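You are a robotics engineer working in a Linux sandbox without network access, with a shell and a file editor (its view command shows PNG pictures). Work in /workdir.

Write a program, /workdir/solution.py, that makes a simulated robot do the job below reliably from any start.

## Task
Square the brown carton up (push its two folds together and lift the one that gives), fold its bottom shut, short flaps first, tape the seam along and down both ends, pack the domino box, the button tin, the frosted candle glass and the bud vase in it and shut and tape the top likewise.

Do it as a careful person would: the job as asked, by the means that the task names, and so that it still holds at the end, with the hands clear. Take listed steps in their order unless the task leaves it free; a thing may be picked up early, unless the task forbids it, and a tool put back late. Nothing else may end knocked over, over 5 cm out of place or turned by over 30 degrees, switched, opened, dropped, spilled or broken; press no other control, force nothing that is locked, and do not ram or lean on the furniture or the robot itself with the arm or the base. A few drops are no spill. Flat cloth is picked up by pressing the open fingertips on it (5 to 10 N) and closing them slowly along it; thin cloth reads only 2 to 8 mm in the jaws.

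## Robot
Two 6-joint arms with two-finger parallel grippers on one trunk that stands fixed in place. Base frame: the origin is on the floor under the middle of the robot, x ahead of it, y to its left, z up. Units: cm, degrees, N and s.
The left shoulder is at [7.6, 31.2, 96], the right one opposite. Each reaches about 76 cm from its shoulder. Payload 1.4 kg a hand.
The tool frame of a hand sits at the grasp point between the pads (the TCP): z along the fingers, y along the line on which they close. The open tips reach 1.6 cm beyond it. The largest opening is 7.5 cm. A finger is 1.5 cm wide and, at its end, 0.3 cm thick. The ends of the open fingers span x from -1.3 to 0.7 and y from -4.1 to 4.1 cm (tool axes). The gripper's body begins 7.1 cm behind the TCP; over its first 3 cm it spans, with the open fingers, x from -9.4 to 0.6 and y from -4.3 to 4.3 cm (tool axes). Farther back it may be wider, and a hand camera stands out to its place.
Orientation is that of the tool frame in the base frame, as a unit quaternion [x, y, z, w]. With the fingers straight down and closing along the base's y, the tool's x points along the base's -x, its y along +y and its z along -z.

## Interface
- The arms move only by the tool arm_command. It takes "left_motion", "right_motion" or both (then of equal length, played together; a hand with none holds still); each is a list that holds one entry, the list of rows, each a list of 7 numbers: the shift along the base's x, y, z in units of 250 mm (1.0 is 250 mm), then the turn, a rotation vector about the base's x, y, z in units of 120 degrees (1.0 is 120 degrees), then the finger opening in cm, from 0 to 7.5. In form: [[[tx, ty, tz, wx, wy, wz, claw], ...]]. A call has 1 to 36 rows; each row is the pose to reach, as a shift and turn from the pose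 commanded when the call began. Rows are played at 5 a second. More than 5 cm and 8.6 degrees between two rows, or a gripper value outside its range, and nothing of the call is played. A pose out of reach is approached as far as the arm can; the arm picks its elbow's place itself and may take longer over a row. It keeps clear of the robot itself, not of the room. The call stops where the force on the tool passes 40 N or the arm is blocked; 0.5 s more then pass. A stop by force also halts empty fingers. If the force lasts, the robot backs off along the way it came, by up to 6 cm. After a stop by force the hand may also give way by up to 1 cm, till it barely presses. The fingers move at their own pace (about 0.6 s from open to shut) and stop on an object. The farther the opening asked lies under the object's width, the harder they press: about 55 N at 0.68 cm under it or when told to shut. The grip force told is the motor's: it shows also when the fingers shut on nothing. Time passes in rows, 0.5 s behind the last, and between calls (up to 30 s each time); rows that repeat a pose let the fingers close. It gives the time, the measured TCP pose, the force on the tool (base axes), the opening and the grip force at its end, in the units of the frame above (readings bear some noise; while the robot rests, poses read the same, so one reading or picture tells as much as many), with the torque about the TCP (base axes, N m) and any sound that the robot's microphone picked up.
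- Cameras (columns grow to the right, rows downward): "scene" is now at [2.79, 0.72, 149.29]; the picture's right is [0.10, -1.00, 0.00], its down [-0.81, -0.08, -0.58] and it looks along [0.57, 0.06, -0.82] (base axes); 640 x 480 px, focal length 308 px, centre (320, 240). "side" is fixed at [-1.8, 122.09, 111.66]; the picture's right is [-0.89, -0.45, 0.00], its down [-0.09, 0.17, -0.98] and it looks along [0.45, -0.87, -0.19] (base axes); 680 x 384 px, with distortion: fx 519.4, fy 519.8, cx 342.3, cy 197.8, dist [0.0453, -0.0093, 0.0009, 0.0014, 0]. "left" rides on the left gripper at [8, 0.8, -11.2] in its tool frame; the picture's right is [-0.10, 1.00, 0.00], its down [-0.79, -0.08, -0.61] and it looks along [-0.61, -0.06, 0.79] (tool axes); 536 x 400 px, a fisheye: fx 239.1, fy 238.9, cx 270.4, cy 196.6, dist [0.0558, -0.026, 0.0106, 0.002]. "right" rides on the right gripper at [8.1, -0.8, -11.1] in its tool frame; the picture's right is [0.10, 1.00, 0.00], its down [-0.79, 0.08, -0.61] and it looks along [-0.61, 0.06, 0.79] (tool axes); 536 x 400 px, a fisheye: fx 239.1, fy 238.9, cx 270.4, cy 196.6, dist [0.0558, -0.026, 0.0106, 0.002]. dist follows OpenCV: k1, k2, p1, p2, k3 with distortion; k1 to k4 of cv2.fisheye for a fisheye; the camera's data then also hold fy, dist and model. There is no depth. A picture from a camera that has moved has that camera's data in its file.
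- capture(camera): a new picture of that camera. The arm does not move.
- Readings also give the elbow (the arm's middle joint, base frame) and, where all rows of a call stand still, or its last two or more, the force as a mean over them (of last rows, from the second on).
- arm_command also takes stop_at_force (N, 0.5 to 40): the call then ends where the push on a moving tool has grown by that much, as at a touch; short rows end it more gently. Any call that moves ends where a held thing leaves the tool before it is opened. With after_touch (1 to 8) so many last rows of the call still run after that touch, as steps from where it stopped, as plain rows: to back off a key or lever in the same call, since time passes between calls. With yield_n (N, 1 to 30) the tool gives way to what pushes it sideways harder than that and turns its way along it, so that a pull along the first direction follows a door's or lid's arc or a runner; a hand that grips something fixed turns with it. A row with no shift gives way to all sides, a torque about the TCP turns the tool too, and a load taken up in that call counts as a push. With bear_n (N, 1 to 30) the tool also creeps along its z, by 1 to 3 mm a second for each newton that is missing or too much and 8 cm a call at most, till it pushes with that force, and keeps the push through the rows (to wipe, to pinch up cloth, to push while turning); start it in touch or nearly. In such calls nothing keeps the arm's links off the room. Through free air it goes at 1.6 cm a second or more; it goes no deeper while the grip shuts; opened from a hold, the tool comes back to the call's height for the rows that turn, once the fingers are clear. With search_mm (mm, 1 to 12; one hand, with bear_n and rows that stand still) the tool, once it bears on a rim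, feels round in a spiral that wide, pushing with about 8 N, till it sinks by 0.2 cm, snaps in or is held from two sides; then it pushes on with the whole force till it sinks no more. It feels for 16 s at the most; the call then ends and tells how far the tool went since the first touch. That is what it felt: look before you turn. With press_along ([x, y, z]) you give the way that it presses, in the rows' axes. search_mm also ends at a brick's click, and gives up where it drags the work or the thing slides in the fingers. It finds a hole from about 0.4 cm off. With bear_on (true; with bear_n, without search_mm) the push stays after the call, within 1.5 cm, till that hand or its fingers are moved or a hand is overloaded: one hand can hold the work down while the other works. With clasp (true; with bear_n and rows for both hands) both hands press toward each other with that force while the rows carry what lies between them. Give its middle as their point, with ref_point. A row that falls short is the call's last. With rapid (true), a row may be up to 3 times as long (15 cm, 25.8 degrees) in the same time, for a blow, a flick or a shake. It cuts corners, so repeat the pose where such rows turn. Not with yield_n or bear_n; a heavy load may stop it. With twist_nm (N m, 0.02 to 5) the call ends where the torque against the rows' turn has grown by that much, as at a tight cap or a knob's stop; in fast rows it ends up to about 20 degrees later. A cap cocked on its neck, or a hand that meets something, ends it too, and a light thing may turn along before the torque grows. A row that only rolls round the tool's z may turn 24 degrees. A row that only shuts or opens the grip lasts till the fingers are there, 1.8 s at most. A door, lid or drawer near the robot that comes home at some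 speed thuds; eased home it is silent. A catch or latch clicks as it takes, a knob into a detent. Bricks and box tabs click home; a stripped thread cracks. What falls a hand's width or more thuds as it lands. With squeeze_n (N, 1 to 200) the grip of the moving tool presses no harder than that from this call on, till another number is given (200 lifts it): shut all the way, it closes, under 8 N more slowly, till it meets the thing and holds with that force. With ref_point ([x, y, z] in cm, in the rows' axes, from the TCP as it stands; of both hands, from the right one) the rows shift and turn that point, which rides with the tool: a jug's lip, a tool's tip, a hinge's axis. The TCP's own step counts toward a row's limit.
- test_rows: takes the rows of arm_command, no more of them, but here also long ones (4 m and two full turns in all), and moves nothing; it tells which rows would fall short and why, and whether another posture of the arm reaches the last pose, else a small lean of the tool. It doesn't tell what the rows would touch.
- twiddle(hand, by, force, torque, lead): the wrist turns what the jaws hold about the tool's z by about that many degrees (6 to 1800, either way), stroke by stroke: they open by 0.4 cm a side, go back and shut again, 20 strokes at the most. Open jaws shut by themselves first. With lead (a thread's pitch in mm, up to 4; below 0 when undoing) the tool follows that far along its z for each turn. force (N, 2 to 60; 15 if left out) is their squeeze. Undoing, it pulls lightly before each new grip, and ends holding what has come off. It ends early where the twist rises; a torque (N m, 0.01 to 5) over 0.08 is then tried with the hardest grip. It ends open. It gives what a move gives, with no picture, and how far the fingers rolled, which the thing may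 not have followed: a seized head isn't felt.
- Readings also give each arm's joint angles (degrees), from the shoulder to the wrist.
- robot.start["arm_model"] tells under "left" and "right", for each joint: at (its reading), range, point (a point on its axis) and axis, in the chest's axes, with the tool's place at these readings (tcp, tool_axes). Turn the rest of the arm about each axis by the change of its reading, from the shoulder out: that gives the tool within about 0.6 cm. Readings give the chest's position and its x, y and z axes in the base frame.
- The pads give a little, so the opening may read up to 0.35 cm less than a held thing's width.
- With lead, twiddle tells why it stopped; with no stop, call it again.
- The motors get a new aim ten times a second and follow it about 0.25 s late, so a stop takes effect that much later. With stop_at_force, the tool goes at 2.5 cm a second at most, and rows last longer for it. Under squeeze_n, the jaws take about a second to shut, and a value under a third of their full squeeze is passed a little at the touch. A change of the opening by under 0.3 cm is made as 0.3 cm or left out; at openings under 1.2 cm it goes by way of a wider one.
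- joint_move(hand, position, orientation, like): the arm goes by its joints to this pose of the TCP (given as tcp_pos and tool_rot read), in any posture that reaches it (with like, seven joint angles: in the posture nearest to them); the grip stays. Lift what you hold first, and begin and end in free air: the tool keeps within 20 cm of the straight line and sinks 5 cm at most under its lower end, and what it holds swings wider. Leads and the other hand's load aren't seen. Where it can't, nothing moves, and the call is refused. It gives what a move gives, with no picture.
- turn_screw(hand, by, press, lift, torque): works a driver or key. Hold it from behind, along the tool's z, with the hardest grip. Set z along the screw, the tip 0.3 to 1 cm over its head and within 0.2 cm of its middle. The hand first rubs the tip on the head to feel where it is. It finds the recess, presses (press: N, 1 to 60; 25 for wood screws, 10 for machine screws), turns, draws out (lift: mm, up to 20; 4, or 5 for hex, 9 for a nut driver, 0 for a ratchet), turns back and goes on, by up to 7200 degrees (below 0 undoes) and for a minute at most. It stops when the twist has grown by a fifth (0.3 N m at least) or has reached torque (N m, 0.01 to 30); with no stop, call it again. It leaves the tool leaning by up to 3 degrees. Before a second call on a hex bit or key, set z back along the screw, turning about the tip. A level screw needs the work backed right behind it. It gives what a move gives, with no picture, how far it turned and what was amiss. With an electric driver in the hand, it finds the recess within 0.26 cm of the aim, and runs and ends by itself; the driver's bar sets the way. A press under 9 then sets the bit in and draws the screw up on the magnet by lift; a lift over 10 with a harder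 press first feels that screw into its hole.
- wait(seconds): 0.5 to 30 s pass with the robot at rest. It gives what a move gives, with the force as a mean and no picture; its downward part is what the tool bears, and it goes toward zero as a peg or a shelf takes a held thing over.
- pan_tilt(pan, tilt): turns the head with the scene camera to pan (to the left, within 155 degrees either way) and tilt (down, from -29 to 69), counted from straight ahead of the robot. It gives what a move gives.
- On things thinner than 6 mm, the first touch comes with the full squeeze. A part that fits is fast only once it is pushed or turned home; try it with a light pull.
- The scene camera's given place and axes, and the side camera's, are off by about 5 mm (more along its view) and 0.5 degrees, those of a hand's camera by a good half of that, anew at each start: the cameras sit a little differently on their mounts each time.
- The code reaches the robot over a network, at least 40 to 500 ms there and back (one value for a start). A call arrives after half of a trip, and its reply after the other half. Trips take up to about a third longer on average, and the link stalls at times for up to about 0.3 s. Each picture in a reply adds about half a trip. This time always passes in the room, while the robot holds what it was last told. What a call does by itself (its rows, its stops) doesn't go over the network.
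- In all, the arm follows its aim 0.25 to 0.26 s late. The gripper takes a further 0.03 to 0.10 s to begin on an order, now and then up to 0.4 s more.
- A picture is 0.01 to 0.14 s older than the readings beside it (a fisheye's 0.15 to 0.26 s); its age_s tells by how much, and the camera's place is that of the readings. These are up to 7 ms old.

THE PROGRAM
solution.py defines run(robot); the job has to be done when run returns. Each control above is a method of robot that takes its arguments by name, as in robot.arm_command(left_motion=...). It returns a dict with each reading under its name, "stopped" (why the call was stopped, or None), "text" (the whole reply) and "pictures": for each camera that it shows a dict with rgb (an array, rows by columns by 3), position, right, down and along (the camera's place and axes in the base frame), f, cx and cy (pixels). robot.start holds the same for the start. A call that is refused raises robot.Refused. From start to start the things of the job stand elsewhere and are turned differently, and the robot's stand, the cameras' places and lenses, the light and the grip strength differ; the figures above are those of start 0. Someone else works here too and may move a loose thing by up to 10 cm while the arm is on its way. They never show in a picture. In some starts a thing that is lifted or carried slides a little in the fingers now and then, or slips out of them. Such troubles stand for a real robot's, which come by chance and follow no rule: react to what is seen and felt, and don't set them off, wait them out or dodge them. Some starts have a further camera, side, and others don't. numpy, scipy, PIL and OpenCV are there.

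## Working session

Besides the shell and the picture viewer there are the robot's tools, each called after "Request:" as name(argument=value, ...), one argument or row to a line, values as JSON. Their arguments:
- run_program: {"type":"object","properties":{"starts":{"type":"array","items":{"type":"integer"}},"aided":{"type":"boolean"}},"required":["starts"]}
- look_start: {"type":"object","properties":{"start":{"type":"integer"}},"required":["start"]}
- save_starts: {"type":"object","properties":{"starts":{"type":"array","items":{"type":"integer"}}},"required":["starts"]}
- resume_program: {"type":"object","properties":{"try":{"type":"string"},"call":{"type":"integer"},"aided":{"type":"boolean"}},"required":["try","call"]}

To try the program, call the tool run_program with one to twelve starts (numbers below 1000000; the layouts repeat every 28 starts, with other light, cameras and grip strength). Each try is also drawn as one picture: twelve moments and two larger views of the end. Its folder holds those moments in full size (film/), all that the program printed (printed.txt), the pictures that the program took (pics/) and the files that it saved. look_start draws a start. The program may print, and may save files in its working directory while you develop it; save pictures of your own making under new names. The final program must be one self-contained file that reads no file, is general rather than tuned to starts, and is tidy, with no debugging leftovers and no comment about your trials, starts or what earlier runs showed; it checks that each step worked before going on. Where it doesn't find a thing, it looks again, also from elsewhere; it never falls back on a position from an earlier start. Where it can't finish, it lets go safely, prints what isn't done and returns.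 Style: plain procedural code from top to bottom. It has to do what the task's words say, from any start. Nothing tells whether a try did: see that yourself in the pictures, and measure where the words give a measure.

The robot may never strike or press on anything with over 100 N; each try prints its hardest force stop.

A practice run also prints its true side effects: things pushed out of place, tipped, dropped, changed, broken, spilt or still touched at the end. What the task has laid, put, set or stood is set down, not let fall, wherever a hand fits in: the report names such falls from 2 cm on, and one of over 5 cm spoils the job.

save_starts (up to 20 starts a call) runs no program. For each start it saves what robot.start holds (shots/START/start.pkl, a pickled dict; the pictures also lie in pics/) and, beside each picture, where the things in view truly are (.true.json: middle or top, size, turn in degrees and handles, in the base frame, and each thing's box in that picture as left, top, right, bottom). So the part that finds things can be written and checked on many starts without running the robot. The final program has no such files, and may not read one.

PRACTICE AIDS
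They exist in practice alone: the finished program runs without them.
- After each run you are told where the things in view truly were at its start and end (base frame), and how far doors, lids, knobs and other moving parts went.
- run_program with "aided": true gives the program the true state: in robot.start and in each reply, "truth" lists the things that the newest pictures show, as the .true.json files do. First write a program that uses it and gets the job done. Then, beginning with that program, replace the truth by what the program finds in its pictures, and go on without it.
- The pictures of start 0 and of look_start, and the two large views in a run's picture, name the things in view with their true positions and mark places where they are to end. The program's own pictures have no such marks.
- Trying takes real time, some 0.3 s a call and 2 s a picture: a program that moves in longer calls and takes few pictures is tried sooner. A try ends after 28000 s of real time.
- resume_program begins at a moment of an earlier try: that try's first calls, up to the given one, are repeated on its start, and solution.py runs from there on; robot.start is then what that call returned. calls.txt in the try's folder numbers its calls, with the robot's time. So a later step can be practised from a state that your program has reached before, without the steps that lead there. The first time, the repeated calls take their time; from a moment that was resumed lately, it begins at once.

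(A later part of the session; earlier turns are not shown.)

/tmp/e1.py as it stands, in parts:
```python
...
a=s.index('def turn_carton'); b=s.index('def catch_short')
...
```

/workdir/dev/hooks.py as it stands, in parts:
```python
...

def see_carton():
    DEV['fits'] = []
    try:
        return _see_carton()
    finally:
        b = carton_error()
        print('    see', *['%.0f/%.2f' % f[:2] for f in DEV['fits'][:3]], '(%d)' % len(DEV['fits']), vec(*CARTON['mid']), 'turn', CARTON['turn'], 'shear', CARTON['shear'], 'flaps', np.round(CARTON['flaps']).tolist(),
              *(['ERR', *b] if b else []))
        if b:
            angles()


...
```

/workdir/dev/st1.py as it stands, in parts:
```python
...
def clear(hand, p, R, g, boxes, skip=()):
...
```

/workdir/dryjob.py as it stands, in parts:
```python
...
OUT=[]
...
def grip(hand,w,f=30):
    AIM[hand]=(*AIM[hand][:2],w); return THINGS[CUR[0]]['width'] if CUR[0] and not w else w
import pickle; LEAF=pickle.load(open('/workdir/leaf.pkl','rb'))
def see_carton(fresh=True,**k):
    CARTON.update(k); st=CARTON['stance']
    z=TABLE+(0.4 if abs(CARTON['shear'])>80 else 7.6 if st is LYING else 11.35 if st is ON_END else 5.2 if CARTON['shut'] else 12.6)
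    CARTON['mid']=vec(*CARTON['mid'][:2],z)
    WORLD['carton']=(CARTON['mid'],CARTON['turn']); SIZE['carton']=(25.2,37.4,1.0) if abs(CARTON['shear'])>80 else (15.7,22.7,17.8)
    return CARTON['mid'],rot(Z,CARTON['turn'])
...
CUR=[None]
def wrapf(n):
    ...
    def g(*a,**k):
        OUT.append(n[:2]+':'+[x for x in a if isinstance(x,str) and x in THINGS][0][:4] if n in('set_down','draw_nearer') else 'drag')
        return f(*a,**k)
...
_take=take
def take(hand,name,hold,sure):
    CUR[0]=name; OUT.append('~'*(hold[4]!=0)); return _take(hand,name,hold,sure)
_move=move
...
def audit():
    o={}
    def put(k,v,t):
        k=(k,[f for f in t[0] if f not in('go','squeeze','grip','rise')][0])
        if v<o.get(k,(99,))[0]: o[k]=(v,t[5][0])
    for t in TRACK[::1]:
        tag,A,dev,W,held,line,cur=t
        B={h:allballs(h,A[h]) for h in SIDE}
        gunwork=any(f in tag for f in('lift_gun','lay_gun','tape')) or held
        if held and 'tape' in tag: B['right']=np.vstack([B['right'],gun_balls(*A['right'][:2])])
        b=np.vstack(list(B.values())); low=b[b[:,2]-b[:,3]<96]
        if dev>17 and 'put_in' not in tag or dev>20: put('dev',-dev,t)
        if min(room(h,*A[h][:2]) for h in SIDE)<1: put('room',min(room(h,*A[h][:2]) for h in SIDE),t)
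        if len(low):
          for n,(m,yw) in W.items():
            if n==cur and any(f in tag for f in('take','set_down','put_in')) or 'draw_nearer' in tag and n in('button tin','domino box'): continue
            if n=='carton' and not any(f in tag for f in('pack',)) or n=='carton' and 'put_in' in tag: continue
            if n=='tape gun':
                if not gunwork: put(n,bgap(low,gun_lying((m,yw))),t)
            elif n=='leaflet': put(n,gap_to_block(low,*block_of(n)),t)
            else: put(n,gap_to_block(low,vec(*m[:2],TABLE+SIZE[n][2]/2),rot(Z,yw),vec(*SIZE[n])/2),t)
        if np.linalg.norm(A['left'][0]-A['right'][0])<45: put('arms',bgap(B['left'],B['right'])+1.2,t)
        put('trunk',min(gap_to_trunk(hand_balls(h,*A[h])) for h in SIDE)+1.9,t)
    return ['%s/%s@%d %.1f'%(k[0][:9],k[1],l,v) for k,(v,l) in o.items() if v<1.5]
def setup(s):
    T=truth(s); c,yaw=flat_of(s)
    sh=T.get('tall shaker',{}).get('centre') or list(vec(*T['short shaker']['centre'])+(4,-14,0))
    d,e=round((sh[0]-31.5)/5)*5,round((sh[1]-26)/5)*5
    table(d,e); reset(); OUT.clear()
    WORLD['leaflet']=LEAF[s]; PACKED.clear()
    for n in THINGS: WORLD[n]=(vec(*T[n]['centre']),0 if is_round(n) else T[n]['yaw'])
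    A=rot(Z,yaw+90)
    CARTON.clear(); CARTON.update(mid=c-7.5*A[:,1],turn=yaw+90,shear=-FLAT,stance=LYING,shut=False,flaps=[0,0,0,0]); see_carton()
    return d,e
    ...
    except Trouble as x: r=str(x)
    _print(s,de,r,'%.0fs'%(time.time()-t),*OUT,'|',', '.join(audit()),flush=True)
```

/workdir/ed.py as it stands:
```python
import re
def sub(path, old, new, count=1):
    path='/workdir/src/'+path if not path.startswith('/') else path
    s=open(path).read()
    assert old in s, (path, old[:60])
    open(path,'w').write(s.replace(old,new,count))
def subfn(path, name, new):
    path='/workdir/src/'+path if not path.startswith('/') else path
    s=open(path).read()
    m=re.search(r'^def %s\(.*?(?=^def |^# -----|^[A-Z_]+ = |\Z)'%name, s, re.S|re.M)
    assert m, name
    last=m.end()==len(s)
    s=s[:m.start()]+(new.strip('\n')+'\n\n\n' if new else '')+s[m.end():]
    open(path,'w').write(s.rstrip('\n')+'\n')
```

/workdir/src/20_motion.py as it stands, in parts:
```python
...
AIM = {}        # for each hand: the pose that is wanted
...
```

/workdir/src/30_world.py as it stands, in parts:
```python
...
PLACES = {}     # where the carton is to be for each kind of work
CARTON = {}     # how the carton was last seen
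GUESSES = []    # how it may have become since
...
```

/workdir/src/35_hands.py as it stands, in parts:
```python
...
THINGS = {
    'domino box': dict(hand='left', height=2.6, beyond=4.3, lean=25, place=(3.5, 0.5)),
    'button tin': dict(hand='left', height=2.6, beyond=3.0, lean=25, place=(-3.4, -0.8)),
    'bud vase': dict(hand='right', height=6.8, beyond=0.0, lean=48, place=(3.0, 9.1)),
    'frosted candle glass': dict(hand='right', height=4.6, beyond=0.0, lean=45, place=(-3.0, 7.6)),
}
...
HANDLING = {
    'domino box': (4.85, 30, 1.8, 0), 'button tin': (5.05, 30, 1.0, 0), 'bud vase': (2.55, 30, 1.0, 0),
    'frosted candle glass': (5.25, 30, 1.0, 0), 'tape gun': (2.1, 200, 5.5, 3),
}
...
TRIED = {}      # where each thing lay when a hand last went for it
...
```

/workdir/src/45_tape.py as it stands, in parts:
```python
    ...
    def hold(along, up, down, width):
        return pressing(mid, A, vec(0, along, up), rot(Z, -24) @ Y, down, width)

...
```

```bash
cd /workdir && python - <<'EOF'
import sys; sys.path.insert(0,'/workdir')
from ed import *
D='/workdir/dryjob.py'
sub(D,"""    AIM[hand]=(*AIM[hand][:2],w); return THINGS[CUR[0]]['width'] if CUR[0] and not w else w""",
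"""    AIM[hand]=(*AIM[hand][:2],w); return max(w,0.3)
def opening(hand): return AIM[hand][2] or (HANDLING[CUR[0]][0] if CUR[0] else 0.3)
def tape_missing(*a): return 0
def withdraw(): OUT.append('WITHDRAW')
def print(*a):
    if a and isinstance(a[0],str) and a[0].startswith(('Trouble','Not')): OUT.append(' '.join(map(str,a))[:60])""")
sub(D,"""def see_carton(fresh=True,**k):
    CARTON.update(k); st""","""def see_carton():
    CARTON.update(GUESSES[-1] if GUESSES else {}); GUESSES.clear(); st""")
sub(D,"""OUT.append(n[:2]+':'+[x for x in a if isinstance(x,str) and x in THINGS][0][:4] if n in('set_down','draw_nearer') else 'drag')""",
"""OUT.append(n[:2]+':'+CUR[0][:4] if n=='set_down' else 'draw:'+a[0][:4] if n=='draw_nearer' else 'drag')""")
sub(D,"""def take(hand,name,hold,sure):
    CUR[0]=name; OUT.append('~'*(hold[4]!=0)); return _take(hand,name,hold,sure)""","""def take(hand,name,p,R):
    CUR[0]=name; return _take(hand,name,p,R)""")
sub(D,"for f in('lift_gun','lay_gun','tape'))","for f in('move_gun','seal'))")
sub(D,"for f in('take','set_down','put_in'))","for f in('take','set_down','put_in','rise','release'))")
sub(D,"PACKED.clear()","PACKED.clear(); PLACES.clear(); TRIED.clear()")
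sub(D,"*OUT,'|'","*[o for o in OUT if o!='se:tape'],'|'")
sub(D,"if f not in('go','squeeze','grip','rise')","if f not in('go','squeeze','grip','rise','pinch')")
EOF
nproc; (for a in "0 1 2 3 4 5 6" "7 8 9 10 11 12 13" "14 15 16 17 18 19 20" "21 22 23 24 25 26 27"; do ./py dryjob.py $a > "/tmp/dry_${a%% *}.txt" 2>&1 & done; wait); cat /tmp/dry_0.txt /tmp/dry_7.txt /tmp/dry_14.txt /tmp/dry_21.txt | cut -c1-260
```

```text
2
0 (15, -5) ok 8s se:bud  se:fros drag se:butt | 
1 (0, 0) ok 11s se:domi se:bud  se:fros drag | tall shak/tip_over@1009 1.1
2 (15, 0) ok 8s drag se:domi se:butt se:fros | 
3 (0, 0) ok 12s se:domi se:bud  se:fros drag | tall shak/tip_over@1009 1.1
4 (0, 0) ok 15s se:butt se:bud  se:fros drag se:domi | tall shak/tip_over@1009 1.1
5 (10, 0) ok 7s se:domi se:bud  drag | carton/take@734 0.8, carton/pack@712 1.1
6 (15, 0) ok 9s drag se:domi se:butt se:fros | tape gun/square_up@820 1.3
7 (15, -10) ok 51s se:domi se:fros drag draw:butt se:bud  se:butt se:butt se:butt se:butt se:butt se:butt se:butt se:butt se:butt Not done: packing the button tin, packing the bud vase, pack | dev/tape@1113 -18.0, carton/take@734 -0.6, carton/shift@712 -0.1
8 (15, -5) ok 29s se:fros drag se:bud  draw:butt se:butt | 
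9 (10, 0) ok 9s se:bud  drag se:domi se:butt | 
10 (15, -5) ok 20s se:fros drag se:domi se:bud  draw:butt se:butt se:butt se:butt | carton/take@734 0.4
11 (10, 0) ok 4s se:bud  drag se:domi se:butt | 
12 (15, -5) ok 3s se:butt drag se:domi | 
13 (15, -5) ok 3s drag se:domi se:butt se:fros | 
14 (10, 0) ok 9s se:butt se:bud  se:fros drag drag drag | 
15 (5, 0) ok 12s se:butt se:bud  se:fros drag | 
16 (5, 0) ok 10s se:butt se:bud  se:fros drag | 
17 (0, 0) ok 10s se:bud  se:fros drag | tall shak/tip_over@1009 1.1
18 (10, 0) ok 12s se:bud  se:fros drag se:domi | 
19 (15, -10) ok 7s drag se:butt | dev/tape@1113 -18.0
20 (15, -10) ok 8s se:butt drag se:fros | tall shak/take@739 1.3, dev/tape@1113 -18.0
21 (0, 0) ok 15s se:domi se:butt se:bud  se:fros drag | tall shak/take@739 1.4, tall shak/tip_over@1009 1.1
22 (0, 0) ok 12s se:butt se:bud  se:fros drag | tall shak/tip_over@1009 1.1
23 (0, 0) ok 12s se:butt se:bud  se:fros drag | tall shak/tip_over@1009 1.1
24 (0, 0) ok 10s se:fros drag se:domi | tall shak/tip_over@1009 1.1
25 (15, -5) ok 7s se:bud  se:fros drag se:domi | 
26 (10, 0) ok 9s se:fros drag se:domi se:butt | 
27 (10, 0) ok 9s se:bud  drag se:domi se:butt se:fros | 
```

Request:
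run_program(
  starts=[30,5,3],
  aided=true,
)

```text
start 30: the program ran to its end; ended at 490 s after 268 calls; force stops 0; side effects: spice tall4 was pushed out of place; picture: runs/101_start30/film.png
truly, at the start (base frame, cm): brown carton middle [45.9, 0.6, 74.2], turned -94.0 degrees; domino box middle [76.9, 38.0, 75.7], turned -177.0 degrees; brown carton inside top [41.4, 0.9, 81.8], turned -94.0 degrees; button tin middle [66.2, 24.9, 75.7], turned 152.0 degrees; frosted candle glass middle [71.4, -9.8, 77.2], turned 155.0 degrees; bud vase middle [73.3, -26.9, 77.6], turned -66.0 degrees; brown carton back bottom flap middle [35.9, -13.7, 75.1], turned to 0.0 degrees (shut 90.0, open 0.0); brown carton front bottom flap middle [37.0, 1.2, 74.2], turned to 0.0 degrees (shut 90.0, open 0.0); brown carton left bottom flap middle [37.6, 4.7, 74.8], turned to 0.0 degrees (shut 90.0, open 0.0); short shaker middle [42.5, 40.0, 76.7], turned -101.0 degrees; brown carton back wall middle [44.7, -14.4, 75.1], turned to 178.0 degrees (shut 90.0, open 0.0); brown carton left wall middle [46.1, 4.1, 74.8], turned to 2.0 degrees (shut 90.0, open 0.0); tall shaker middle [46.5, 26.0, 78.7], turned -81.0 degrees; brown carton back top flap middle [53.6, -15.0, 75.1], turned to 0.0 degrees (shut 90.0, open 0.0); brown carton front top flap middle [54.7, -0.1, 74.2], turned to 0.0 degrees (shut 90.0, open 0.0); brown carton left top flap middle [54.6, 3.4, 74.8], turned to 0.0 degrees (shut 90.0, open 0.0)
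truly, at the end (base frame, cm): brown carton middle [35.9, 0.5, 86.6], turned -90.0 degrees; domino box middle [57.0, 43.0, 75.7], turned 169.0 degrees; brown carton inside top [43.5, 0.6, 91.1], turned -90.0 degrees; button tin middle [60.3, 28.3, 75.7], turned 152.0 degrees; frosted candle glass middle [66.5, -17.8, 77.2], turned 152.0 degrees; bud vase middle [66.0, -32.7, 77.6], turned -71.0 degrees; short shaker middle [42.5, 40.0, 76.7], turned -101.0 degrees; brown carton right bottom flap middle [43.6, -11.4, 95.1], turned to 6.0 degrees (shut 90.0, open 0.0); tall shaker middle [49.0, 28.1, 78.7], turned -47.0 degrees; brown carton left bottom flap middle [43.1, 8.7, 94.6], turned to 29.4 degrees (shut 90.0, open 0.0); brown carton right wall middle [43.5, -11.8, 86.6], turned to 80.7 degrees (shut 90.0, open 0.0); brown carton left wall middle [43.4, 10.6, 86.6], turned to 80.7 degrees (shut 90.0, open 0.0); red tape gun middle [55.0, -40.7, 76.9], turned 7.0 degrees; brown carton right top flap middle [43.5, -11.8, 78.2], turned to 0.4 degrees (shut 90.0, open 0.0); brown carton front bottom flap middle [35.5, 0.5, 95.5], turned to -5.9 degrees (shut 90.0, open 0.0); brown carton left top flap middle [43.4, 10.6, 78.2], turned to -0.3 degrees (shut 90.0, open 0.0)
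truly, parts that move: brown carton back bottom flap turns from 90 (shut) to 0 (open) degrees: 0 at the start, -35 to 2.4 on the way, -19.7 at the end; brown carton front bottom flap turns from 90 (shut) to 0 (open) degrees: 0 at the start, -20.5 to 0.3 on the way, -5.9 at the end; brown carton left bottom flap turns from 90 (shut) to 0 (open) degrees: 0 at the start, 0 to 79 on the way, 29.4 at the end; brown carton back wall turns from 90 (shut) to 0 (open) degrees: 178 at the start, 45 to 178 on the way, 99.3 at the end; brown carton left wall turns from 90 (shut) to 0 (open) degrees: 2 at the start, 2 to 135 on the way, 80.7 at the end; brown carton back top flap turns from 90 (shut) to 0 (open) degrees: 0 at the start, -1.3 to 1.2 on the way, 0.4 at the end; brown carton front top flap turns from 90 (shut) to 0 (open) degrees: 0 at the start, -1.4 to 2.5 on the way, 0 at the end; brown carton left top flap turns from 90 (shut) to 0 (open) degrees: 0 at the start, -1.4 to 0 on the way, -0.3 at the end
GAVE UP shut_short_flaps

start 5: the program ran to its end; ended at 828 s after 411 calls; force stops 0; side effects: none; picture: runs/101_start5/film.png
truly, at the start (base frame, cm): brown carton middle [40.0, 0.5, 74.2], turned -64.0 degrees; domino box middle [59.5, 24.2, 75.7], turned 39.0 degrees; brown carton inside top [35.9, -1.4, 81.8], turned -64.0 degrees; button tin middle [51.2, 42.5, 75.7], turned -45.0 degrees; frosted candle glass middle [64.0, 0.1, 77.2], turned 93.0 degrees; bud vase middle [61.6, -25.0, 77.6], turned 88.0 degrees; tall shaker middle [41.5, 26.0, 78.7], turned -81.0 degrees; brown carton back bottom flap middle [38.5, -16.8, 75.1], turned to 0.0 degrees (shut 90.0, open 0.0); brown carton front bottom flap middle [31.9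, -3.3, 74.2], turned to 0.0 degrees (shut 90.0, open 0.0); brown carton left bottom flap middle [30.8, 0.0, 74.8], turned to 0.0 degrees (shut 90.0, open 0.0); brown carton left wall middle [38.4, 3.7, 74.8], turned to 2.0 degrees (shut 90.0, open 0.0); brown carton back wall middle [46.5, -13.0, 75.1], turned to 178.0 degrees (shut 90.0, open 0.0); brown carton left top flap middle [46.1, 7.4, 74.8], turned to 0.0 degrees (shut 90.0, open 0.0); brown carton front top flap middle [48.0, 4.4, 74.2], turned to 0.0 degrees (shut 90.0, open 0.0); short shaker middle [37.5, 40.0, 76.7], turned -101.0 degrees; brown carton back top flap middle [54.5, -9.1, 75.1], turned to 0.0 degrees (shut 90.0, open 0.0)
truly, at the end (base frame, cm): brown carton middle [34.8, -5.4, 86.6], turned -86.0 degrees; domino box middle [58.8, 27.6, 75.7], turned -28.0 degrees; brown carton inside top [42.5, -4.8, 91.1], turned -86.0 degrees; button tin middle [51.2, 42.5, 75.7], turned -45.0 degrees; frosted candle glass middle [64.0, 0.1, 77.2], turned 93.0 degrees; bud vase middle [67.8, -29.0, 77.6], turned 29.0 degrees; short shaker middle [37.5, 40.0, 76.7], turned -101.0 degrees; brown carton right bottom flap middle [43.4, -16.6, 95.1], turned to -0.6 degrees (shut 90.0, open 0.0); tall shaker middle [41.5, 26.0, 78.7], turned -81.0 degrees; brown carton right wall middle [43.4, -16.6, 86.6], turned to 85.0 degrees (shut 90.0, open 0.0); red tape gun middle [48.9, -41.6, 76.9], turned 11.0 degrees; brown carton front bottom flap middle [34.9, -5.4, 95.5], turned to 0.8 degrees (shut 90.0, open 0.0); brown carton left bottom flap middle [41.7, 5.6, 95.1], turned to 1.3 degrees (shut 90.0, open 0.0); brown carton right top flap middle [43.4, -16.6, 78.2], turned to -1.0 degrees (shut 90.0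, open 0.0); brown carton left wall middle [41.7, 5.7, 86.6], turned to 85.0 degrees (shut 90.0, open 0.0); brown carton back bottom flap middle [50.2, -5.5, 95.5], turned to 0.8 degrees (shut 90.0, open 0.0)
truly, parts that move: brown carton back bottom flap turns from 90 (shut) to 0 (open) degrees: 0 at the start, -4.9 to 7.9 on the way, 0.8 at the end; brown carton front bottom flap turns from 90 (shut) to 0 (open) degrees: 0 at the start, -3.5 to 0.9 on the way, 0.8 at the end; brown carton left bottom flap turns from 90 (shut) to 0 (open) degrees: 0 at the start, -3 to 2.7 on the way, 1.3 at the end; brown carton left wall turns from 90 (shut) to 0 (open) degrees: 2 at the start, 2 to 129.5 on the way, 85 at the end; brown carton back wall turns from 90 (shut) to 0 (open) degrees: 178 at the start, 50.5 to 178 on the way, 95 at the end; brown carton left top flap turns from 90 (shut) to 0 (open) degrees: 0 at the start, -1.4 to 0 on the way, -1 at the end; brown carton front top flap turns from 90 (shut) to 0 (open) degrees: 0 at the start, 0 to 2.6 on the way, 0.9 at the end; brown carton back top flap turns from 90 (shut) to 0 (open) degrees: 0 at the start, -1.3 to 4.6 on the way, -0.8 at the end
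GAVE UP open_carton

start 3: the program ran to its end; ended at 675 s after 272 calls; force stops 0; side effects: none; picture: runs/101_start3/film.png
truly, at the start (base frame, cm): brown carton middle [34.5, 5.5, 74.2], turned -90.0 degrees; domino box middle [55.8, 20.7, 75.7], turned -171.0 degrees; brown carton inside top [30.0, 5.5, 81.8], turned -90.0 degrees; button tin middle [54.7, 30.5, 75.7], turned 125.0 degrees; frosted candle glass middle [54.8, -4.5, 77.2], turned -79.0 degrees; bud vase middle [51.6, -26.7, 77.6], turned -38.0 degrees; tall shaker middle [31.5, 26.0, 78.7], turned -81.0 degrees; red tape gun middle [39.9, -40.8, 76.9], turned 6.0 degrees; brown carton left wall middle [34.5, 9.0, 74.8], turned to 2.0 degrees (shut 90.0, open 0.0); short shaker middle [27.5, 40.0, 76.7], turned -101.0 degrees; brown carton left bottom flap middle [26.0, 9.0, 74.8], turned to 0.0 degrees (shut 90.0, open 0.0); brown carton left top flap middle [43.0, 9.0, 74.8], turned to 0.0 degrees (shut 90.0, open 0.0); brown carton front bottom flap middle [25.6, 5.5, 74.2], turned to 0.0 degrees (shut 90.0, open 0.0); brown carton front top flap middle [43.4, 5.5, 74.2], turned to 0.0 degrees (shut 90.0, open 0.0); brown carton right bottom flap middle [26.0, -13.0, 74.4], turned to -0.0 degrees (shut 90.0, open 0.0); brown carton right wall middle [34.5, -13.0, 74.4], turned to 2.0 degrees (shut 90.0, open 0.0)
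truly, at the end (base frame, cm): brown carton middle [44.3, -18.6, 86.6], turned -18.0 degrees; domino box middle [51.7, 46.0, 75.7], turned -160.0 degrees; brown carton inside top [46.7, -11.3, 91.1], turned -18.0 degrees; button tin middle [54.7, 30.5, 75.7], turned 125.0 degrees; frosted candle glass middle [64.4, -43.9, 77.2], turned 153.0 degrees; bud vase middle [64.0, -32.4, 77.6], turned -130.0 degrees; red tape gun middle [40.2, -40.5, 76.9], turned 7.0 degrees; brown carton front bottom flap middle [45.2, -16.0, 94.3], turned to 46.4 degrees (shut 90.0, open 0.0); short shaker middle [27.5, 40.0, 76.7], turned -101.0 degrees; tall shaker middle [31.5, 26.0, 78.7], turned -81.0 degrees; brown carton left bottom flap middle [39.9, -9.3, 91.4], turned to 89.4 degrees (shut 90.0, open 0.0); brown carton front top flap middle [44.4, -18.5, 77.8], turned to 1.7 degrees (shut 90.0, open 0.0); brown carton left wall middle [36.3, -8.0, 86.6], turned to 87.4 degrees (shut 90.0, open 0.0); brown carton right bottom flap middle [54.0, -13.5, 91.3], turned to 89.6 degrees (shut 90.0, open 0.0); brown carton back bottom flap middle [48.8, -6.8, 94.3], turned to 47.0 degrees (shut 90.0, open 0.0); brown carton left top flap middle [36.2, -8.0, 78.2], turned to -1.3 degrees (shut 90.0, open 0.0)
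truly, parts that move: brown carton left wall turns from 90 (shut) to 0 (open) degrees: 2 at the start, 2 to 124.1 on the way, 87.4 at the end; brown carton left bottom flap turns from 90 (shut) to 0 (open) degrees: 0 at the start, -1.5 to 167.8 on the way, 89.4 at the end; brown carton left top flap turns from 90 (shut) to 0 (open) degrees: 0 at the start, -1.4 to 0 on the way, -1.3 at the end; brown carton front bottom flap turns from 90 (shut) to 0 (open) degrees: 0 at the start, -7.5 to 90.3 on the way, 46.4 at the end; brown carton front top flap turns from 90 (shut) to 0 (open) degrees: 0 at the start, -1.6 to 4.8 on the way, 1.7 at the end; brown carton right bottom flap turns from 90 (shut) to 0 (open) degrees: -0 at the start, -0.5 to 159.4 on the way, 89.6 at the end; brown carton right wall turns from 90 (shut) to 0 (open) degrees: 2 at the start, 2 to 88.2 on the way, 87.4 at the end; brown carton right top flap turns from 90 (shut) to 0 (open) degrees: -0 at the start, -0 to 0.5 on the way, 0.5 at the end
make_room t=46: the domino box is not where it was
make_room t=117: the frosted candle glass is not where it was
seal t=604: stopped in row 26 (right hand): the arm was blocked (forearm on someth
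seal t=624: stopped in row 27 (right hand): the arm was blocked; the commanded pos
seal t=645: stopped in row 23 (right hand): the arm was blocked; the commanded pos
GAVE UP seal
```

```bash
cd /workdir; grep -v '^#' runs/101_start30/log.txt | sed -n '/MARK 10 open/,$p' | cut -c1-190 | head -60
```

```text
MARK 10 open_carton  98 t=154
    see 10653/0.98 (1) [ 48.2 -10.6  74.3] turn 2.2 shear -88.7 flaps [0.0, 0.0, 0.0, 0.0]
    see 10654/0.98 (1) [ 48.2 -10.6  74.3] turn 2.2 shear -88.7 flaps [0.0, 0.0, 0.0, 0.0]
     wall 23.8 bot 0 0 0 -
     wall 88.6 bot 0 0 0 -
     wall 43.5 bot 0 0 0 -
MARK 10 open_carton  109 t=179
    see 11513/0.97 9809/0.01 (2) [48.1 -8.2 78. ] turn 3.5 shear -60.2 flaps [0.0, 0.0, 0.0, 0.0] ERR [ 0.5  0.  -0.2] 0.0 max 0.6
     wall 30.8 bot - 0 - -0 [47.7 -8.2 78.2] -86.0
     wall 30.0 bot 0 -0 0 -0 [48.5 -8.2 78.2] -85.1
     wall 23.3 bot 0 -4 0 -0 [49.2 -8.  83.8] -73.2
     wall 23.2 bot 0 -4 0 -0 [49.  -8.  83.7] -73.2
     wall 39.7 bot 0 -2 0 -0 [40.3 -5.3 89.1] -48.5
     wall 39.7 bot 0 2 0 -0 [41.2 -5.4 87.2] -48.5
     wall 39.7 bot 0 2 0 -0 [41.4 -5.3 87.2] -47.9
     wall 44.1 bot -3 -2 0 -0 [43.1 -2.  86.9] -42.9
     wall 46.3 bot -5 -2 0 -0 [43.  -2.  86.8] -42.1
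     wall 130.8 bot 0 1 0 -0 [43.4 -2.  87. ] 40.5
     wall 79.0 bot -2 -1 0 -0 [43.  -1.6 86.6] -10.1
     wall 78.4 bot -2 -1 0 -0 [43.  -1.7 86.6] -10.5
MARK bent 124 t=212
     wall 88.6 bot -1 -1 1 -0 [43.  -3.3 86.7] 0.0
     wall 89.5 bot -1 -1 48 -0 [43.1 -3.8 86.6] 0.4
     wall 79.3 bot -2 -2 21 -0 [43.  -2.5 86.7] -9.0
     wall 79.3 bot -2 -2 21 -0 [43.  -2.5 86.7] -9.3
     wall 79.3 bot -2 -2 22 -0 [43.  -2.6 86.7] -9.8
     wall 78.2 bot -3 -3 26 -0 [43.2 -2.8 86.6] -11.2
     wall 77.7 bot -4 -4 30 -0 [43.2 -2.9 86.6] -12.0
     wall 77.6 bot -6 -4 35 -0 [43.2 -2.9 86.6] -12.4
     wall 77.5 bot -7 -4 39 -0 [43.1 -2.9 86.6] -12.4
     wall 77.5 bot -9 -4 43 -0 [43.  -2.9 86.6] -12.8
     wall 37.3 bot -16 -35 21 -0 [45.3  8.2 89.1] -53.4
MARK 10 open_carton  142 t=248
    see 10624/0.96 7662/0.85 7938/0.86 (4) [43.1 12.1 86.6] turn -15.8 shear -32.9 flaps [-22.0, -18.0, 26.0, -2.0] ERR [ 0.5  0.3 -0.1] -0.7 max 0.8
     wall 58.1 bot -13 -26 21 -0
     wall 61.8 bot -13 -2 21 -0 [43.  11.2 86.8] -42.3
     wall 58.4 bot -13 -4 21 -0 [42.8 -3.7 86.9] -30.8
     wall 55.1 bot -9 -4 16 -0 [43.5 -3.  86.8] -34.1
     wall 56.0 bot -5 -2 13 -0 [43.1 -3.2 86.8] -33.8
     wall 135.0 bot 0 -4 8 -0 [42.2 -2.6 86.7] 44.5
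     wall 85.6 bot -1 -3 16 -0 [42.7 -2.9 86.7] -4.5
     wall 85.0 bot -6 -3 16 -0 [42.8 -2.9 86.7] -4.5
MARK bent 155 t=279
     wall 88.8 bot -6 -3 1 -0 [42.7 -3.5 86.7] -0.4
     wall 89.6 bot -6 -3 47 -0 [42.9 -3.9 86.7] 0.0
     wall 88.8 bot -6 -4 20 -0 [42.8 -3.8 86.7] -0.4
     wall 88.6 bot -6 -4 20 -0 [42.8 -3.8 86.8] -0.4
     wall 87.5 bot -6 -4 26 -0 [42.8 -3.8 86.8] -1.9
     wall 86.3 bot -6 -3 34 -0 [42.8 -4.  86.8] -3.3
     wall 85.9 bot -6 -4 49 -0 [42.8 -4.  86.8] -4.1
     wall 85.8 bot -6 -4 58 -0 [42.8 -4.  86.7] -4.1
     wall 85.7 bot -7 -4 73 -0 [42.8 -4.  86.7] -4.5
     wall 86.3 bot -9 -4 79 -0 [42.6 -4.1 86.7] -3.7
     wall 82.5 bot -9 -4 39 -0 [42.3 -3.3 86.8] -7.1
MARK 10 open_carton  173 t=315
    see 10934/0.92 11006/0.95 9527/0.98 (3) [42.8 -3.4 86.6] turn 0.0 shear -7.2 flaps [-10.0, -12.0, 40.0, 1.0] ERR [ 0.4  0.  -0. ] -0.3 max 0.6
     wall 82.5 bot -9 -12 39 -0
MARK 11 shut_short_flaps  174 t=315
    see 11071/0.95 (1) [42.7 -3.4 86.6] turn 0.2 shear -7.6 flaps [-11.0, -12.0, 40.0, 1.0] ERR [ 0.4  0.  -0.1] -0.2 max 0.5
     wall 82.5 bot -9 -12 39 -0
```

```bash
cd /workdir && ./lg 101_start30 'MARK bent 155' 150 'MARK 11' | cut -c1-150 | head -34; ./lg 099_start30 'bent' 150 'zzz' | cut -c1-150 | sed -n '9,27p'
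```

```text
MARK bent 155 t=279
#156 L [43.3 9.5 104.3] e[-0.1 -0.1 -0.1] F[0 0 0] g7.51 
#157 L [43.1 9.6 97.2] e[-0.4 -0.1 -0.1] F[1 0 0] g7.51 
#158 L [43.1 7.6 97.4] e[-0.4 0 0] F[1 0 -1] g2.11 
#159 L [43.1 7.6 97.5] e[-0.3 0 0.1] F[1 0 -1] g0.27 
 wall 88.8 bot -6 -3 1 0 [42.7 -3.5 86.7] -0.4
#160 L [43.2 3 95.7] e[-0.3 -0.2 0.3] F[1 1 0] g0.27 
 wall 89.6 bot -6 -3 47 0 [42.9 -3.9 86.7] 0.0
#161 L [43.4 5.3 104.2] e[0 -0.1 0] F[0 0 0] g3.94 
 wall 88.8 bot -6 -4 20 0 [42.8 -3.8 86.7] -0.4
#162 L [46.4 8.4 98.3] e[-0.1 0.4 -0.1] F[0 -1 0] g0.00 
#163 L [49.6 8 98.2] e[-0.2 0.2 0] F[0 -1 0] g0.00 
 wall 88.6 bot -6 -4 20 0 [42.8 -3.8 86.8] -0.4
#164 L [49.5 6.3 97.5] e[0.1 0.5 0.3] F[0 -1 -1] g0.00 
 wall 87.5 bot -6 -4 26 0 [42.8 -3.8 86.8] -1.9
#165 L [49.4 5.4 96.7] e[0.4 0.9 0.8] F[0 -2 -3] g0.00 
 wall 86.3 bot -6 -3 34 0 [42.8 -4 86.8] -3.3
#166 L [49.1 4.4 95.7] e[0.9 0.6 1.4] F[0 -2 -4] g0.00 
 wall 85.9 bot -6 -4 49 0 [42.8 -4 86.8] -4.1
#167 L [49 4 95.3] e[1.6 0.3 2.5] F[-1 -3 -6] g0.00 
 wall 85.8 bot -6 -4 58 0 [42.8 -4 86.7] -4.1
#168 L [48.7 3.5 94.3] e[2.4 -0.4 3.3] F[-1 -2 -7] g0.00 
 wall 85.7 bot -7 -4 73 0 [42.8 -4 86.7] -4.5
#169 L [48.5 3.3 93.8] e[3.2 -1.3 4.4] F[-1 -1 -9] g0.00 
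 wall 86.3 bot -9 -4 79 0 [42.6 -4.1 86.7] -3.7
#170 L [42.7 11.9 101.9] e[-0.3 0.2 -0.4] F[0 0 1] g4.01 
 wall 82.5 bot -9 -4 39 0 [42.3 -3.3 86.8] -7.1
#171 R [49.9 -3.9 96.4] e[-0.8 -0.4 -0.1] F[1 0 -1] g3.98 
#172 R [50.7 -8.5 102.1] e[-0.1 0 -0.4] F[0 -1 1] g3.98 
#173 L [29.6 42.1 106] e[-0.4 0.1 0] F[1 0 0] g7.51 | R [30 -42.1 106.2] e[0 -0.1 0.2] F[0 0 -1] g7.48 
MARK 10 open_carton 173 t=315
 see 10934/0.92 11006/0.95 9527/0.98 (3) [42.8 -3.4 86.6] turn 0.0 shear -7.2 flaps [-10.0, -12.0, 40.0, 1.0] ERR [0.4 0 0] -0.3 max 0.6
 wall 82.5 bot -9 -12 39 -0
MARK 11 shut_short_flaps 174 t=315
#57 L [43.4 5.4 104.1] e[0 0 -0.1] F[-1 0 0] g3.94 
 wall 83.3 bot -1 -1 22 -1 [42.5 -1.6 86.8] -4.9
#58 L [46.3 8.3 98.6] e[-0.2 0.2 0.2] F[1 -1 -1] g0.00 
#59 L [49.3 8 98.1] e[-0.5 0.3 0] F[1 -1 0] g0.00 
 wall 83.5 bot -1 1 27 -1 [42.6 -1.6 86.8] -4.5
#60 L [49.2 6.9 97.7] e[-0.3 1.1 0.5] F[1 -3 -3] g0.00 
 wall 83.3 bot -2 1 34 -1 [42.8 -1.6 86.8] -5.2
#61 L [49.2 5.7 96.8] e[0.2 1.2 0.8] F[1 -3 -3] g0.00 
 wall 84.1 bot -3 1 45 -1 [43 -1.9 86.8] -5.2
#62 L [49.1 5.2 96.2] e[0.9 1.4 2] F[1 -4 -6] g0.00 
 wall 84.8 bot -3 0 51 -1 [43.1 -2 86.8] -4.9
#63 L [48.9 4.7 95.7] e[1.5 1.1 2.9] F[0 -5 -8] g0.00 
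 wall 85.7 bot -2 0 59 -1 [43.1 -2.2 86.8] -3.7
#64 L [48.3 4 94] e[2 0.1 3] F[-1 -3 -7] g0.00 
 wall 87.2 bot -2 -2 80 -1 [42.8 -2.4 86.6] -2.2
#65 L [48 3.8 92.9] e[2.7 -0.8 3.5] F[-2 -1 -8] g0.00 
 wall 87.4 bot -2 -2 92 -1 [42.5 -2.5 86.6] -1.9
#66 L [43 12.1 102.7] e[0 0.3 0.3] F[0 -1 -1] g4.01 
 wall 85.2 bot -2 -2 47 -1 [42.5 -2.2 86.7] -3.7
```

```bash
cd /workdir && grep -v '^#' runs/101_start30/log.txt | sed -n '/MARK 11 shut/,$p' | cut -c1-170 | grep -v '^     wall' | head -24; echo; grep -v '^#' runs/101_start5/log.txt | sed -n '/MARK 10 open/,$p' | cut -c1-170 | sed -n '1,36p'
```

```text
MARK 11 shut_short_flaps  174 t=315
    see 11071/0.95 (1) [42.7 -3.4 86.6] turn 0.2 shear -7.6 flaps [-11.0, -12.0, 40.0, 1.0] ERR [ 0.4  0.  -0.1] -0.2 max 0.5
MARK 11 shut_short_flaps  186 t=336
    see 9661/0.90 9612/0.93 (2) [43.2 -0.9 86.6] turn 27.0 shear -29.0 flaps [-20.0, -14.0, 28.0, 42.0] ERR [ 0.2  0.3 -0.2] 1.8 max 2.3
MARK 11 shut_short_flaps  194 t=354
    see 10548/0.95 10575/0.94 (2) [43.9 -0.4 86.6] turn 0.2 shear -9.5 flaps [-20.0, -10.0, 31.0, 9.0] ERR [ 0.4  0.1 -0. ] -0.1 max 0.5
MARK 11 shut_short_flaps  206 t=375
    see 9712/0.95 9682/0.95 (2) [44.6  2.1 86.6] turn 27.4 shear -28.6 flaps [-18.0, -15.0, 30.0, 45.0] ERR [ 0.3  0.4 -0.2] 1.5 max 2.5
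MARK 11 shut_short_flaps  214 t=392
    see 10664/0.95 10648/0.95 (2) [44.  -0.4 86.6] turn 0.2 shear -9.1 flaps [-17.0, -10.0, 32.0, 9.0] ERR [ 0.4  0.1 -0.1] -0.2 max 0.6
MARK 11 shut_short_flaps  226 t=414
    see 9762/0.96 9743/0.95 (2) [44.8  2.1 86.6] turn 27.2 shear -28.6 flaps [-16.0, -15.0, 28.0, 42.0] ERR [ 0.3  0.4 -0.2] 2.0 max 2.5
MARK 11 shut_short_flaps  234 t=431
    see 10661/0.95 10687/0.94 (2) [43.9 -0.4 86.6] turn 0.0 shear -9.1 flaps [-16.0, -10.0, 31.0, 8.0] ERR [ 0.3  0.1 -0. ] -0.2 max 0.5
MARK 11 shut_short_flaps  246 t=454
    see 9724/0.95 9697/0.94 (2) [44.8  2.1 86.6] turn 27.4 shear -28.6 flaps [-16.0, -16.0, 30.0, 44.0] ERR [ 0.4  0.5 -0.2] 1.7 max 2.6
MARK 12 move_gun gun home 254 t=471
    look box [0.6, 0.1] -0; tin [0.3, 0.3] 2; vase [0.5, -0.2]; glass [0.5, -0.1]; tall [0.0, -0.1] -35; short [0.7, 0.2] -0; gun [0.2, 0.2] 1
hand sees tape gun 6.6 [-0.2 -0.4] 0.0
width tape gun 21.8
    red tape gun c=[52.7, -49.4, 76.9] y=46.0 t=0
MARK 12 move_gun gun home 267 t=490
    look box [0.7, -0.0] 0; tin [0.5, 0.2] 4; vase [0.5, -0.2]; glass [0.5, -0.1]; tall [0.6, 0.1] -2; short [0.7, 0.2] 1; gun [0.4, 0.1] -0
Not done: folding the short bottom flaps, folding the long bottom flaps, taping the bottom, turning the carton over, packing the domino box, packing the button tin, packi

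MARK 10 open_carton  77 t=130
    see 9793/0.98 (1) [43.7 -8.6 74.3] turn 3.8 shear -88.7 flaps [0.0, 0.0, 0.0, 0.0] ERR [-0.4 -0.6 -0.3] 0.2 max 0.8
     wall 2.0 bot - 0 - 0
    see 9802/0.98 (1) [43.7 -8.6 74.3] turn 3.8 shear -88.7 flaps [0.0, 0.0, 0.0, 0.0] ERR [-0.4 -0.5 -0.3] 0.2 max 0.8
     wall 2.0 bot - 0 - 0
     wall 26.0 bot 0 - 0 0
     wall 90.0 bot 0 - 0 0
     wall 44.5 bot 0 0 0 0
MARK 10 open_carton  88 t=159
    see 10701/0.97 8978/0.01 (2) [43.6 -6.2 78.4] turn 4.7 shear -56.5 flaps [0.0, 0.0, 0.0, 0.0] ERR [-0.7 -0.2  0.1] -0.3 max 0.8
     wall 32.1 bot - 0 - 0 [44.2 -6.  78.3] -84.6
     wall 32.5 bot 0 -0 0 0 [44.9 -5.8 78.4] -83.6
     wall 32.6 bot 0 -5 0 0 [45.8 -5.  84.2] -62.5
     wall 32.2 bot 0 -5 0 0 [45.7 -5.1 84.2] -62.7
     wall 42.8 bot 0 -1 0 0 [40.3 -4.2 86.9] -42.6
     wall 42.8 bot 0 6 0 -2 [41.2 -3.8 86.8] -42.3
     wall 42.8 bot 0 7 0 -3 [41.4 -3.7 86.8] -42.9
     wall 46.5 bot -3 7 0 -3 [43.  -2.  86.9] -39.9
     wall 50.4 bot -4 6 0 -2 [42.5 -2.3 86.8] -36.8
     wall 129.5 bot 0 8 -3 -2 [43.4 -1.6 86.7] 42.1
     wall 84.9 bot 1 6 -2 -2 [42.8 -0.9 86.8] -1.9
     wall 82.1 bot 1 6 -2 -2 [42.5 -0.9 86.8] -2.6
MARK bent 103 t=195
     wall 86.3 bot 1 6 3 -1 [42.5 -1.9 86.7] 1.5
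     wall 96.5 bot 1 6 2 -1 [43.8 -4.7 87.7] 8.6
     wall 94.9 bot 1 7 1 -1 [43.2 -4.  87.3] 8.2
     wall 94.7 bot 1 8 2 -1 [43.2 -4.  87.2] 8.2
     wall 91.6 bot 1 8 2 -1 [43.5 -4.3 87. ] 4.1
     wall 89.9 bot 1 8 2 -1 [43.7 -4.8 86.8] 1.9
     wall 91.0 bot 1 7 2 -1 [43.7 -5.2 86.8] 3.0
     wall 91.6 bot 1 7 2 -1 [43.7 -5.7 86.6] 3.3
     wall 91.6 bot 1 7 2 -1 [43.6 -5.7 86.6] 3.4
     wall 91.6 bot 1 7 2 -1 [43.6 -5.7 86.6] 3.3
     wall 94.9 bot 1 7 2 -1 [43.4 -5.7 86.6] 7.5
MARK 10 open_carton  121 t=233
    see 8706/0.52 9512/0.86 9445/0.87 (4) [42.6 -5.6 86.6] turn 6.6 shear -3.5 flaps [2.0, 3.0, 20.0, -2.0] ERR [-0.4 -0.2 -0.1] 0.4 max 1.1
```

```bash
cd /workdir && grep -v '^#' runs/101_start5/log.txt | sed -n '/MARK 10 open_carton  121/,$p' | grep -E 'see|Trouble|IN ' | cut -c1-150 | head -5; echo; grep -v '^#' runs/101_start3/log.txt | grep -E 'see|Trouble|IN |MARK 1[0-9]|hand sees' | cut -c1-175 | sed -n '1,60p' | grep -v 'MARK' | awk 'NR<=9 || NR>=16'; grep 'blocked' runs/101_start3/log.txt | head -1 | cut -c1-500
```

```text
    see 8706/0.52 9512/0.86 9445/0.87 (4) [42.6 -5.6 86.6] turn 6.6 shear -3.5 flaps [2.0, 3.0, 20.0, -2.0] ERR [-0.4 -0.2 -0.1] 0.4 max 1.1
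    see 9597/0.93 9511/0.94 9638/0.94 (3) [42.  -5.5 86.6] turn 5.4 shear -3.1 flaps [2.0, 3.0, 20.0, -2.0] ERR [-0.3 -0.2 -0.1] 0.3 max 1.1
    see 9526/0.89 9512/0.89 9553/0.89 (3) [42.4 -5.6 86.6] turn 4.5 shear -3.5 flaps [2.0, 3.0, 21.0, -2.0] ERR [-0.3 -0.1 -0.1] 0.1 max 1.1
    see 9556/0.91 9549/0.91 9608/0.91 (3) [42.2 -5.5 86.6] turn 4.7 shear -3.5 flaps [2.0, 3.0, 21.0, -2.0] ERR [-0.4 -0.1 -0.1] 0.4 max 1.1
    see 9541/0.94 9523/0.94 9652/0.94 (3) [41.9 -5.1 86.6] turn 5.2 shear -3.1 flaps [2.0, 3.0, 21.0, -2.0] ERR [-0.4 -0.2 -0.1] 0.2 max 1.2

hand sees tape gun 7.5 [ 0.6 -1. ] 0.0
    see 11372/0.98 (1) [34.2 -1.8 74.3] turn -0.4 shear -88.7 flaps [0.0, 0.0, 0.0, 0.0] ERR [-0.3  0.1 -0.3] -0.1 max 0.5
hand sees domino box 5.9 [ 2.  -2.8] -22.5
IN make_room:1399 <genexpr>:1399
Trouble: the domino box is not where it was
    see 11390/0.98 (1) [34.2 -1.8 74.3] turn -0.4 shear -88.7 flaps [0.0, 0.0, 0.0, 0.0] ERR [-0.3  0.  -0.3] -0.4 max 0.5
hand sees domino box 6.1 [ 1.7 -1.6] -6.8
    see 11384/0.98 (1) [34.2 -1.8 74.3] turn -0.4 shear -88.7 flaps [0.0, 0.0, 0.0, 0.0] ERR [-0.3  0.  -0.3] -0.4 max 0.5
hand sees bud vase 6.7 [ 0.4 -1.1] 0.0
    see 11380/0.98 (1) [34.2 -1.8 74.3] turn -0.4 shear -88.7 flaps [0.0, 0.0, 0.0, 0.0] ERR [-0.3  0.  -0.3] -0.5 max 0.5
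    see 11382/0.98 (1) [34.2 -1.8 74.3] turn -0.4 shear -88.7 flaps [0.0, 0.0, 0.0, 0.0] ERR [-0.3  0.  -0.3] -0.5 max 0.5
    see 8914/0.98 7264/0.98 (2) [46.3 -8.7 74.3] turn -3.9 shear -88.7 flaps [0.0, 0.0, 0.0, 0.0] ERR [-0.1 -0.  -0.3] -0.3 max 0.4
    see 9170/0.98 9160/0.98 (2) [44.8 -8.5 74.3] turn -0.2 shear -88.7 flaps [0.0, 0.0, 0.0, 0.0]
    see 9164/0.98 (1) [44.9 -8.5 74.3] turn 0.0 shear -88.7 flaps [0.0, 0.0, 0.0, 0.0]
    see 9163/0.98 (1) [44.8 -8.5 74.3] turn 0.0 shear -88.7 flaps [0.0, 0.0, 0.0, 0.0]
    see 9152/0.98 (1) [44.8 -8.5 74.3] turn -0.4 shear -88.7 flaps [0.0, 0.0, 0.0, 0.0]
    see 10006/0.97 8532/0.36 (2) [44.8 -5.8 78.1] turn 0.9 shear -59.1 flaps [0.0, 0.0, 0.0, 0.0] ERR [-0.3  0.   0.2] -0.4 max 0.4
    see 8826/0.82 9221/0.84 9261/0.84 (108) [41.8 -3.2 86.6] turn 0.9 shear -5.4 flaps [-15.0, -2.0, 42.0, 0.0] ERR [ 0.1  0.2 -0.1] -0.0 max 1.1
    see 9295/0.85 9292/0.87 9284/0.86 (17) [41.8 -3.2 86.6] turn 1.7 shear -6.1 flaps [-16.0, -2.0, 41.0, 0.0] ERR [ 0.1  0.1 -0.1] 0.6 max 1.1
    see 8326/0.85 8267/0.84 8316/0.85 (54) [44.  -1.7 86.6] turn 11.8 shear -6.1 flaps [1.0, -2.0, 38.0, 49.0] ERR [ 0.   0.4 -0.2] -0.2 max 1.5
    see 8336/0.84 8338/0.85 (2) [44.1 -1.7 86.6] turn 11.8 shear -3.1 flaps [0.0, -4.0, 88.0, 99.0] ERR [-0.1  0.3  0.2] -0.5 max 1.1
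    see 8445/0.84 8446/0.85 8441/0.85 (27) [44.1 -1.6 86.6] turn 11.5 shear -2.0 flaps [0.0, -4.0, 90.0, 99.0] ERR [-0.   0.4  0.2] -0.8 max 1.0
    see 5843/0.77 2361/0.27 5832/0.75 (54) [48.4 -2.8 86.6] turn 70.2 shear -2.0 flaps [-1.0, 1.0, 96.0, 101.0] ERR [-0.2  0.1 -0. ] -0.1 max 0.3
    see 6182/0.78 6132/0.79 6189/0.78 (54) [48.4 -3.  86.6] turn 70.1 shear -2.0 flaps [2.0, 50.0, 87.0, 91.0] ERR [-0.2  0.1 -0. ] 0.4 max 0.5
    see 5597/0.69 5592/0.74 5604/0.70 (54) [47.6 -5.6 86.6] turn 69.6 shear -2.0 flaps [12.0, 50.0, 88.0, 90.0] ERR [-0.1  0.  -0.1] -0.2 max 0.3
    see 5504/0.89 5532/0.88 (2) [47.  -8.1 86.6] turn 70.5 shear -2.0 flaps [20.0, 48.0, 85.0, 88.0] ERR [-0.2  0.1  0. ] 0.8 max 0.5
    see 5454/0.78 5489/0.78 5458/0.78 (54) [ 46.4 -10.9  86.6] turn 70.6 shear -2.0 flaps [23.0, 50.0, 84.0, 88.0] ERR [-0.3  0.  -0. ] 0.0 max 0.6
    see 5885/0.83 5857/0.84 5880/0.83 (54) [ 46.8 -11.3  86.6] turn 71.9 shear -2.0 flaps [48.0, 49.0, 88.0, 90.0] ERR [-0.2  0.1 -0. ] -0.5 max 0.4
    see 5907/0.83 5901/0.82 5904/0.82 (27) [ 46.9 -11.3  86.6] turn 72.1 shear -2.0 flaps [48.0, 49.0, 88.0, 90.0] ERR [-0.1  0.1 -0. ] -0.3 max 0.4
IN seal:1503 take:734
Trouble: stopped in row 26 (right hand): the arm was blocked (forearm on something outside); the commanded pose is now the measured one
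    see 5895/0.82 5893/0.82 5888/0.82 (27) [ 46.8 -11.3  86.6] turn 72.0 shear -2.0 flaps [48.0, 49.0, 88.0, 90.0] ERR [-0.2  0.1 -0. ] -0.4 max 0.4
IN seal:1503 take:734
Trouble: stopped in row 27 (right hand): the arm was blocked; the commanded pose is now the measured one
Trouble: stopped in row 8 (right hand): the arm was blocked; the commanded pose is now the measured one
    see 5894/0.83 5895/0.82 5894/0.82 (27) [ 46.9 -11.3  86.6] turn 72.4 shear -2.0 flaps [48.0, 49.0, 88.0, 90.0] ERR [-0.1  0.1 -0.1] -0.0 max 0.3
IN seal:1503 take:734
Trouble: stopped in row 23 (right hand): the arm was blocked; the commanded pose is now the measured one
#244 t=604 | R [ 35.5 -52.3  96.8] e[ 0.2  1.9 14. ] r[-0. -1.  2.] F[ 30.   2. -60.] g7.51 stopped in row 26 (right hand): the arm was blocked (forearm on something outside); the co ['the right forearm leant on something, up to 34 N']
```

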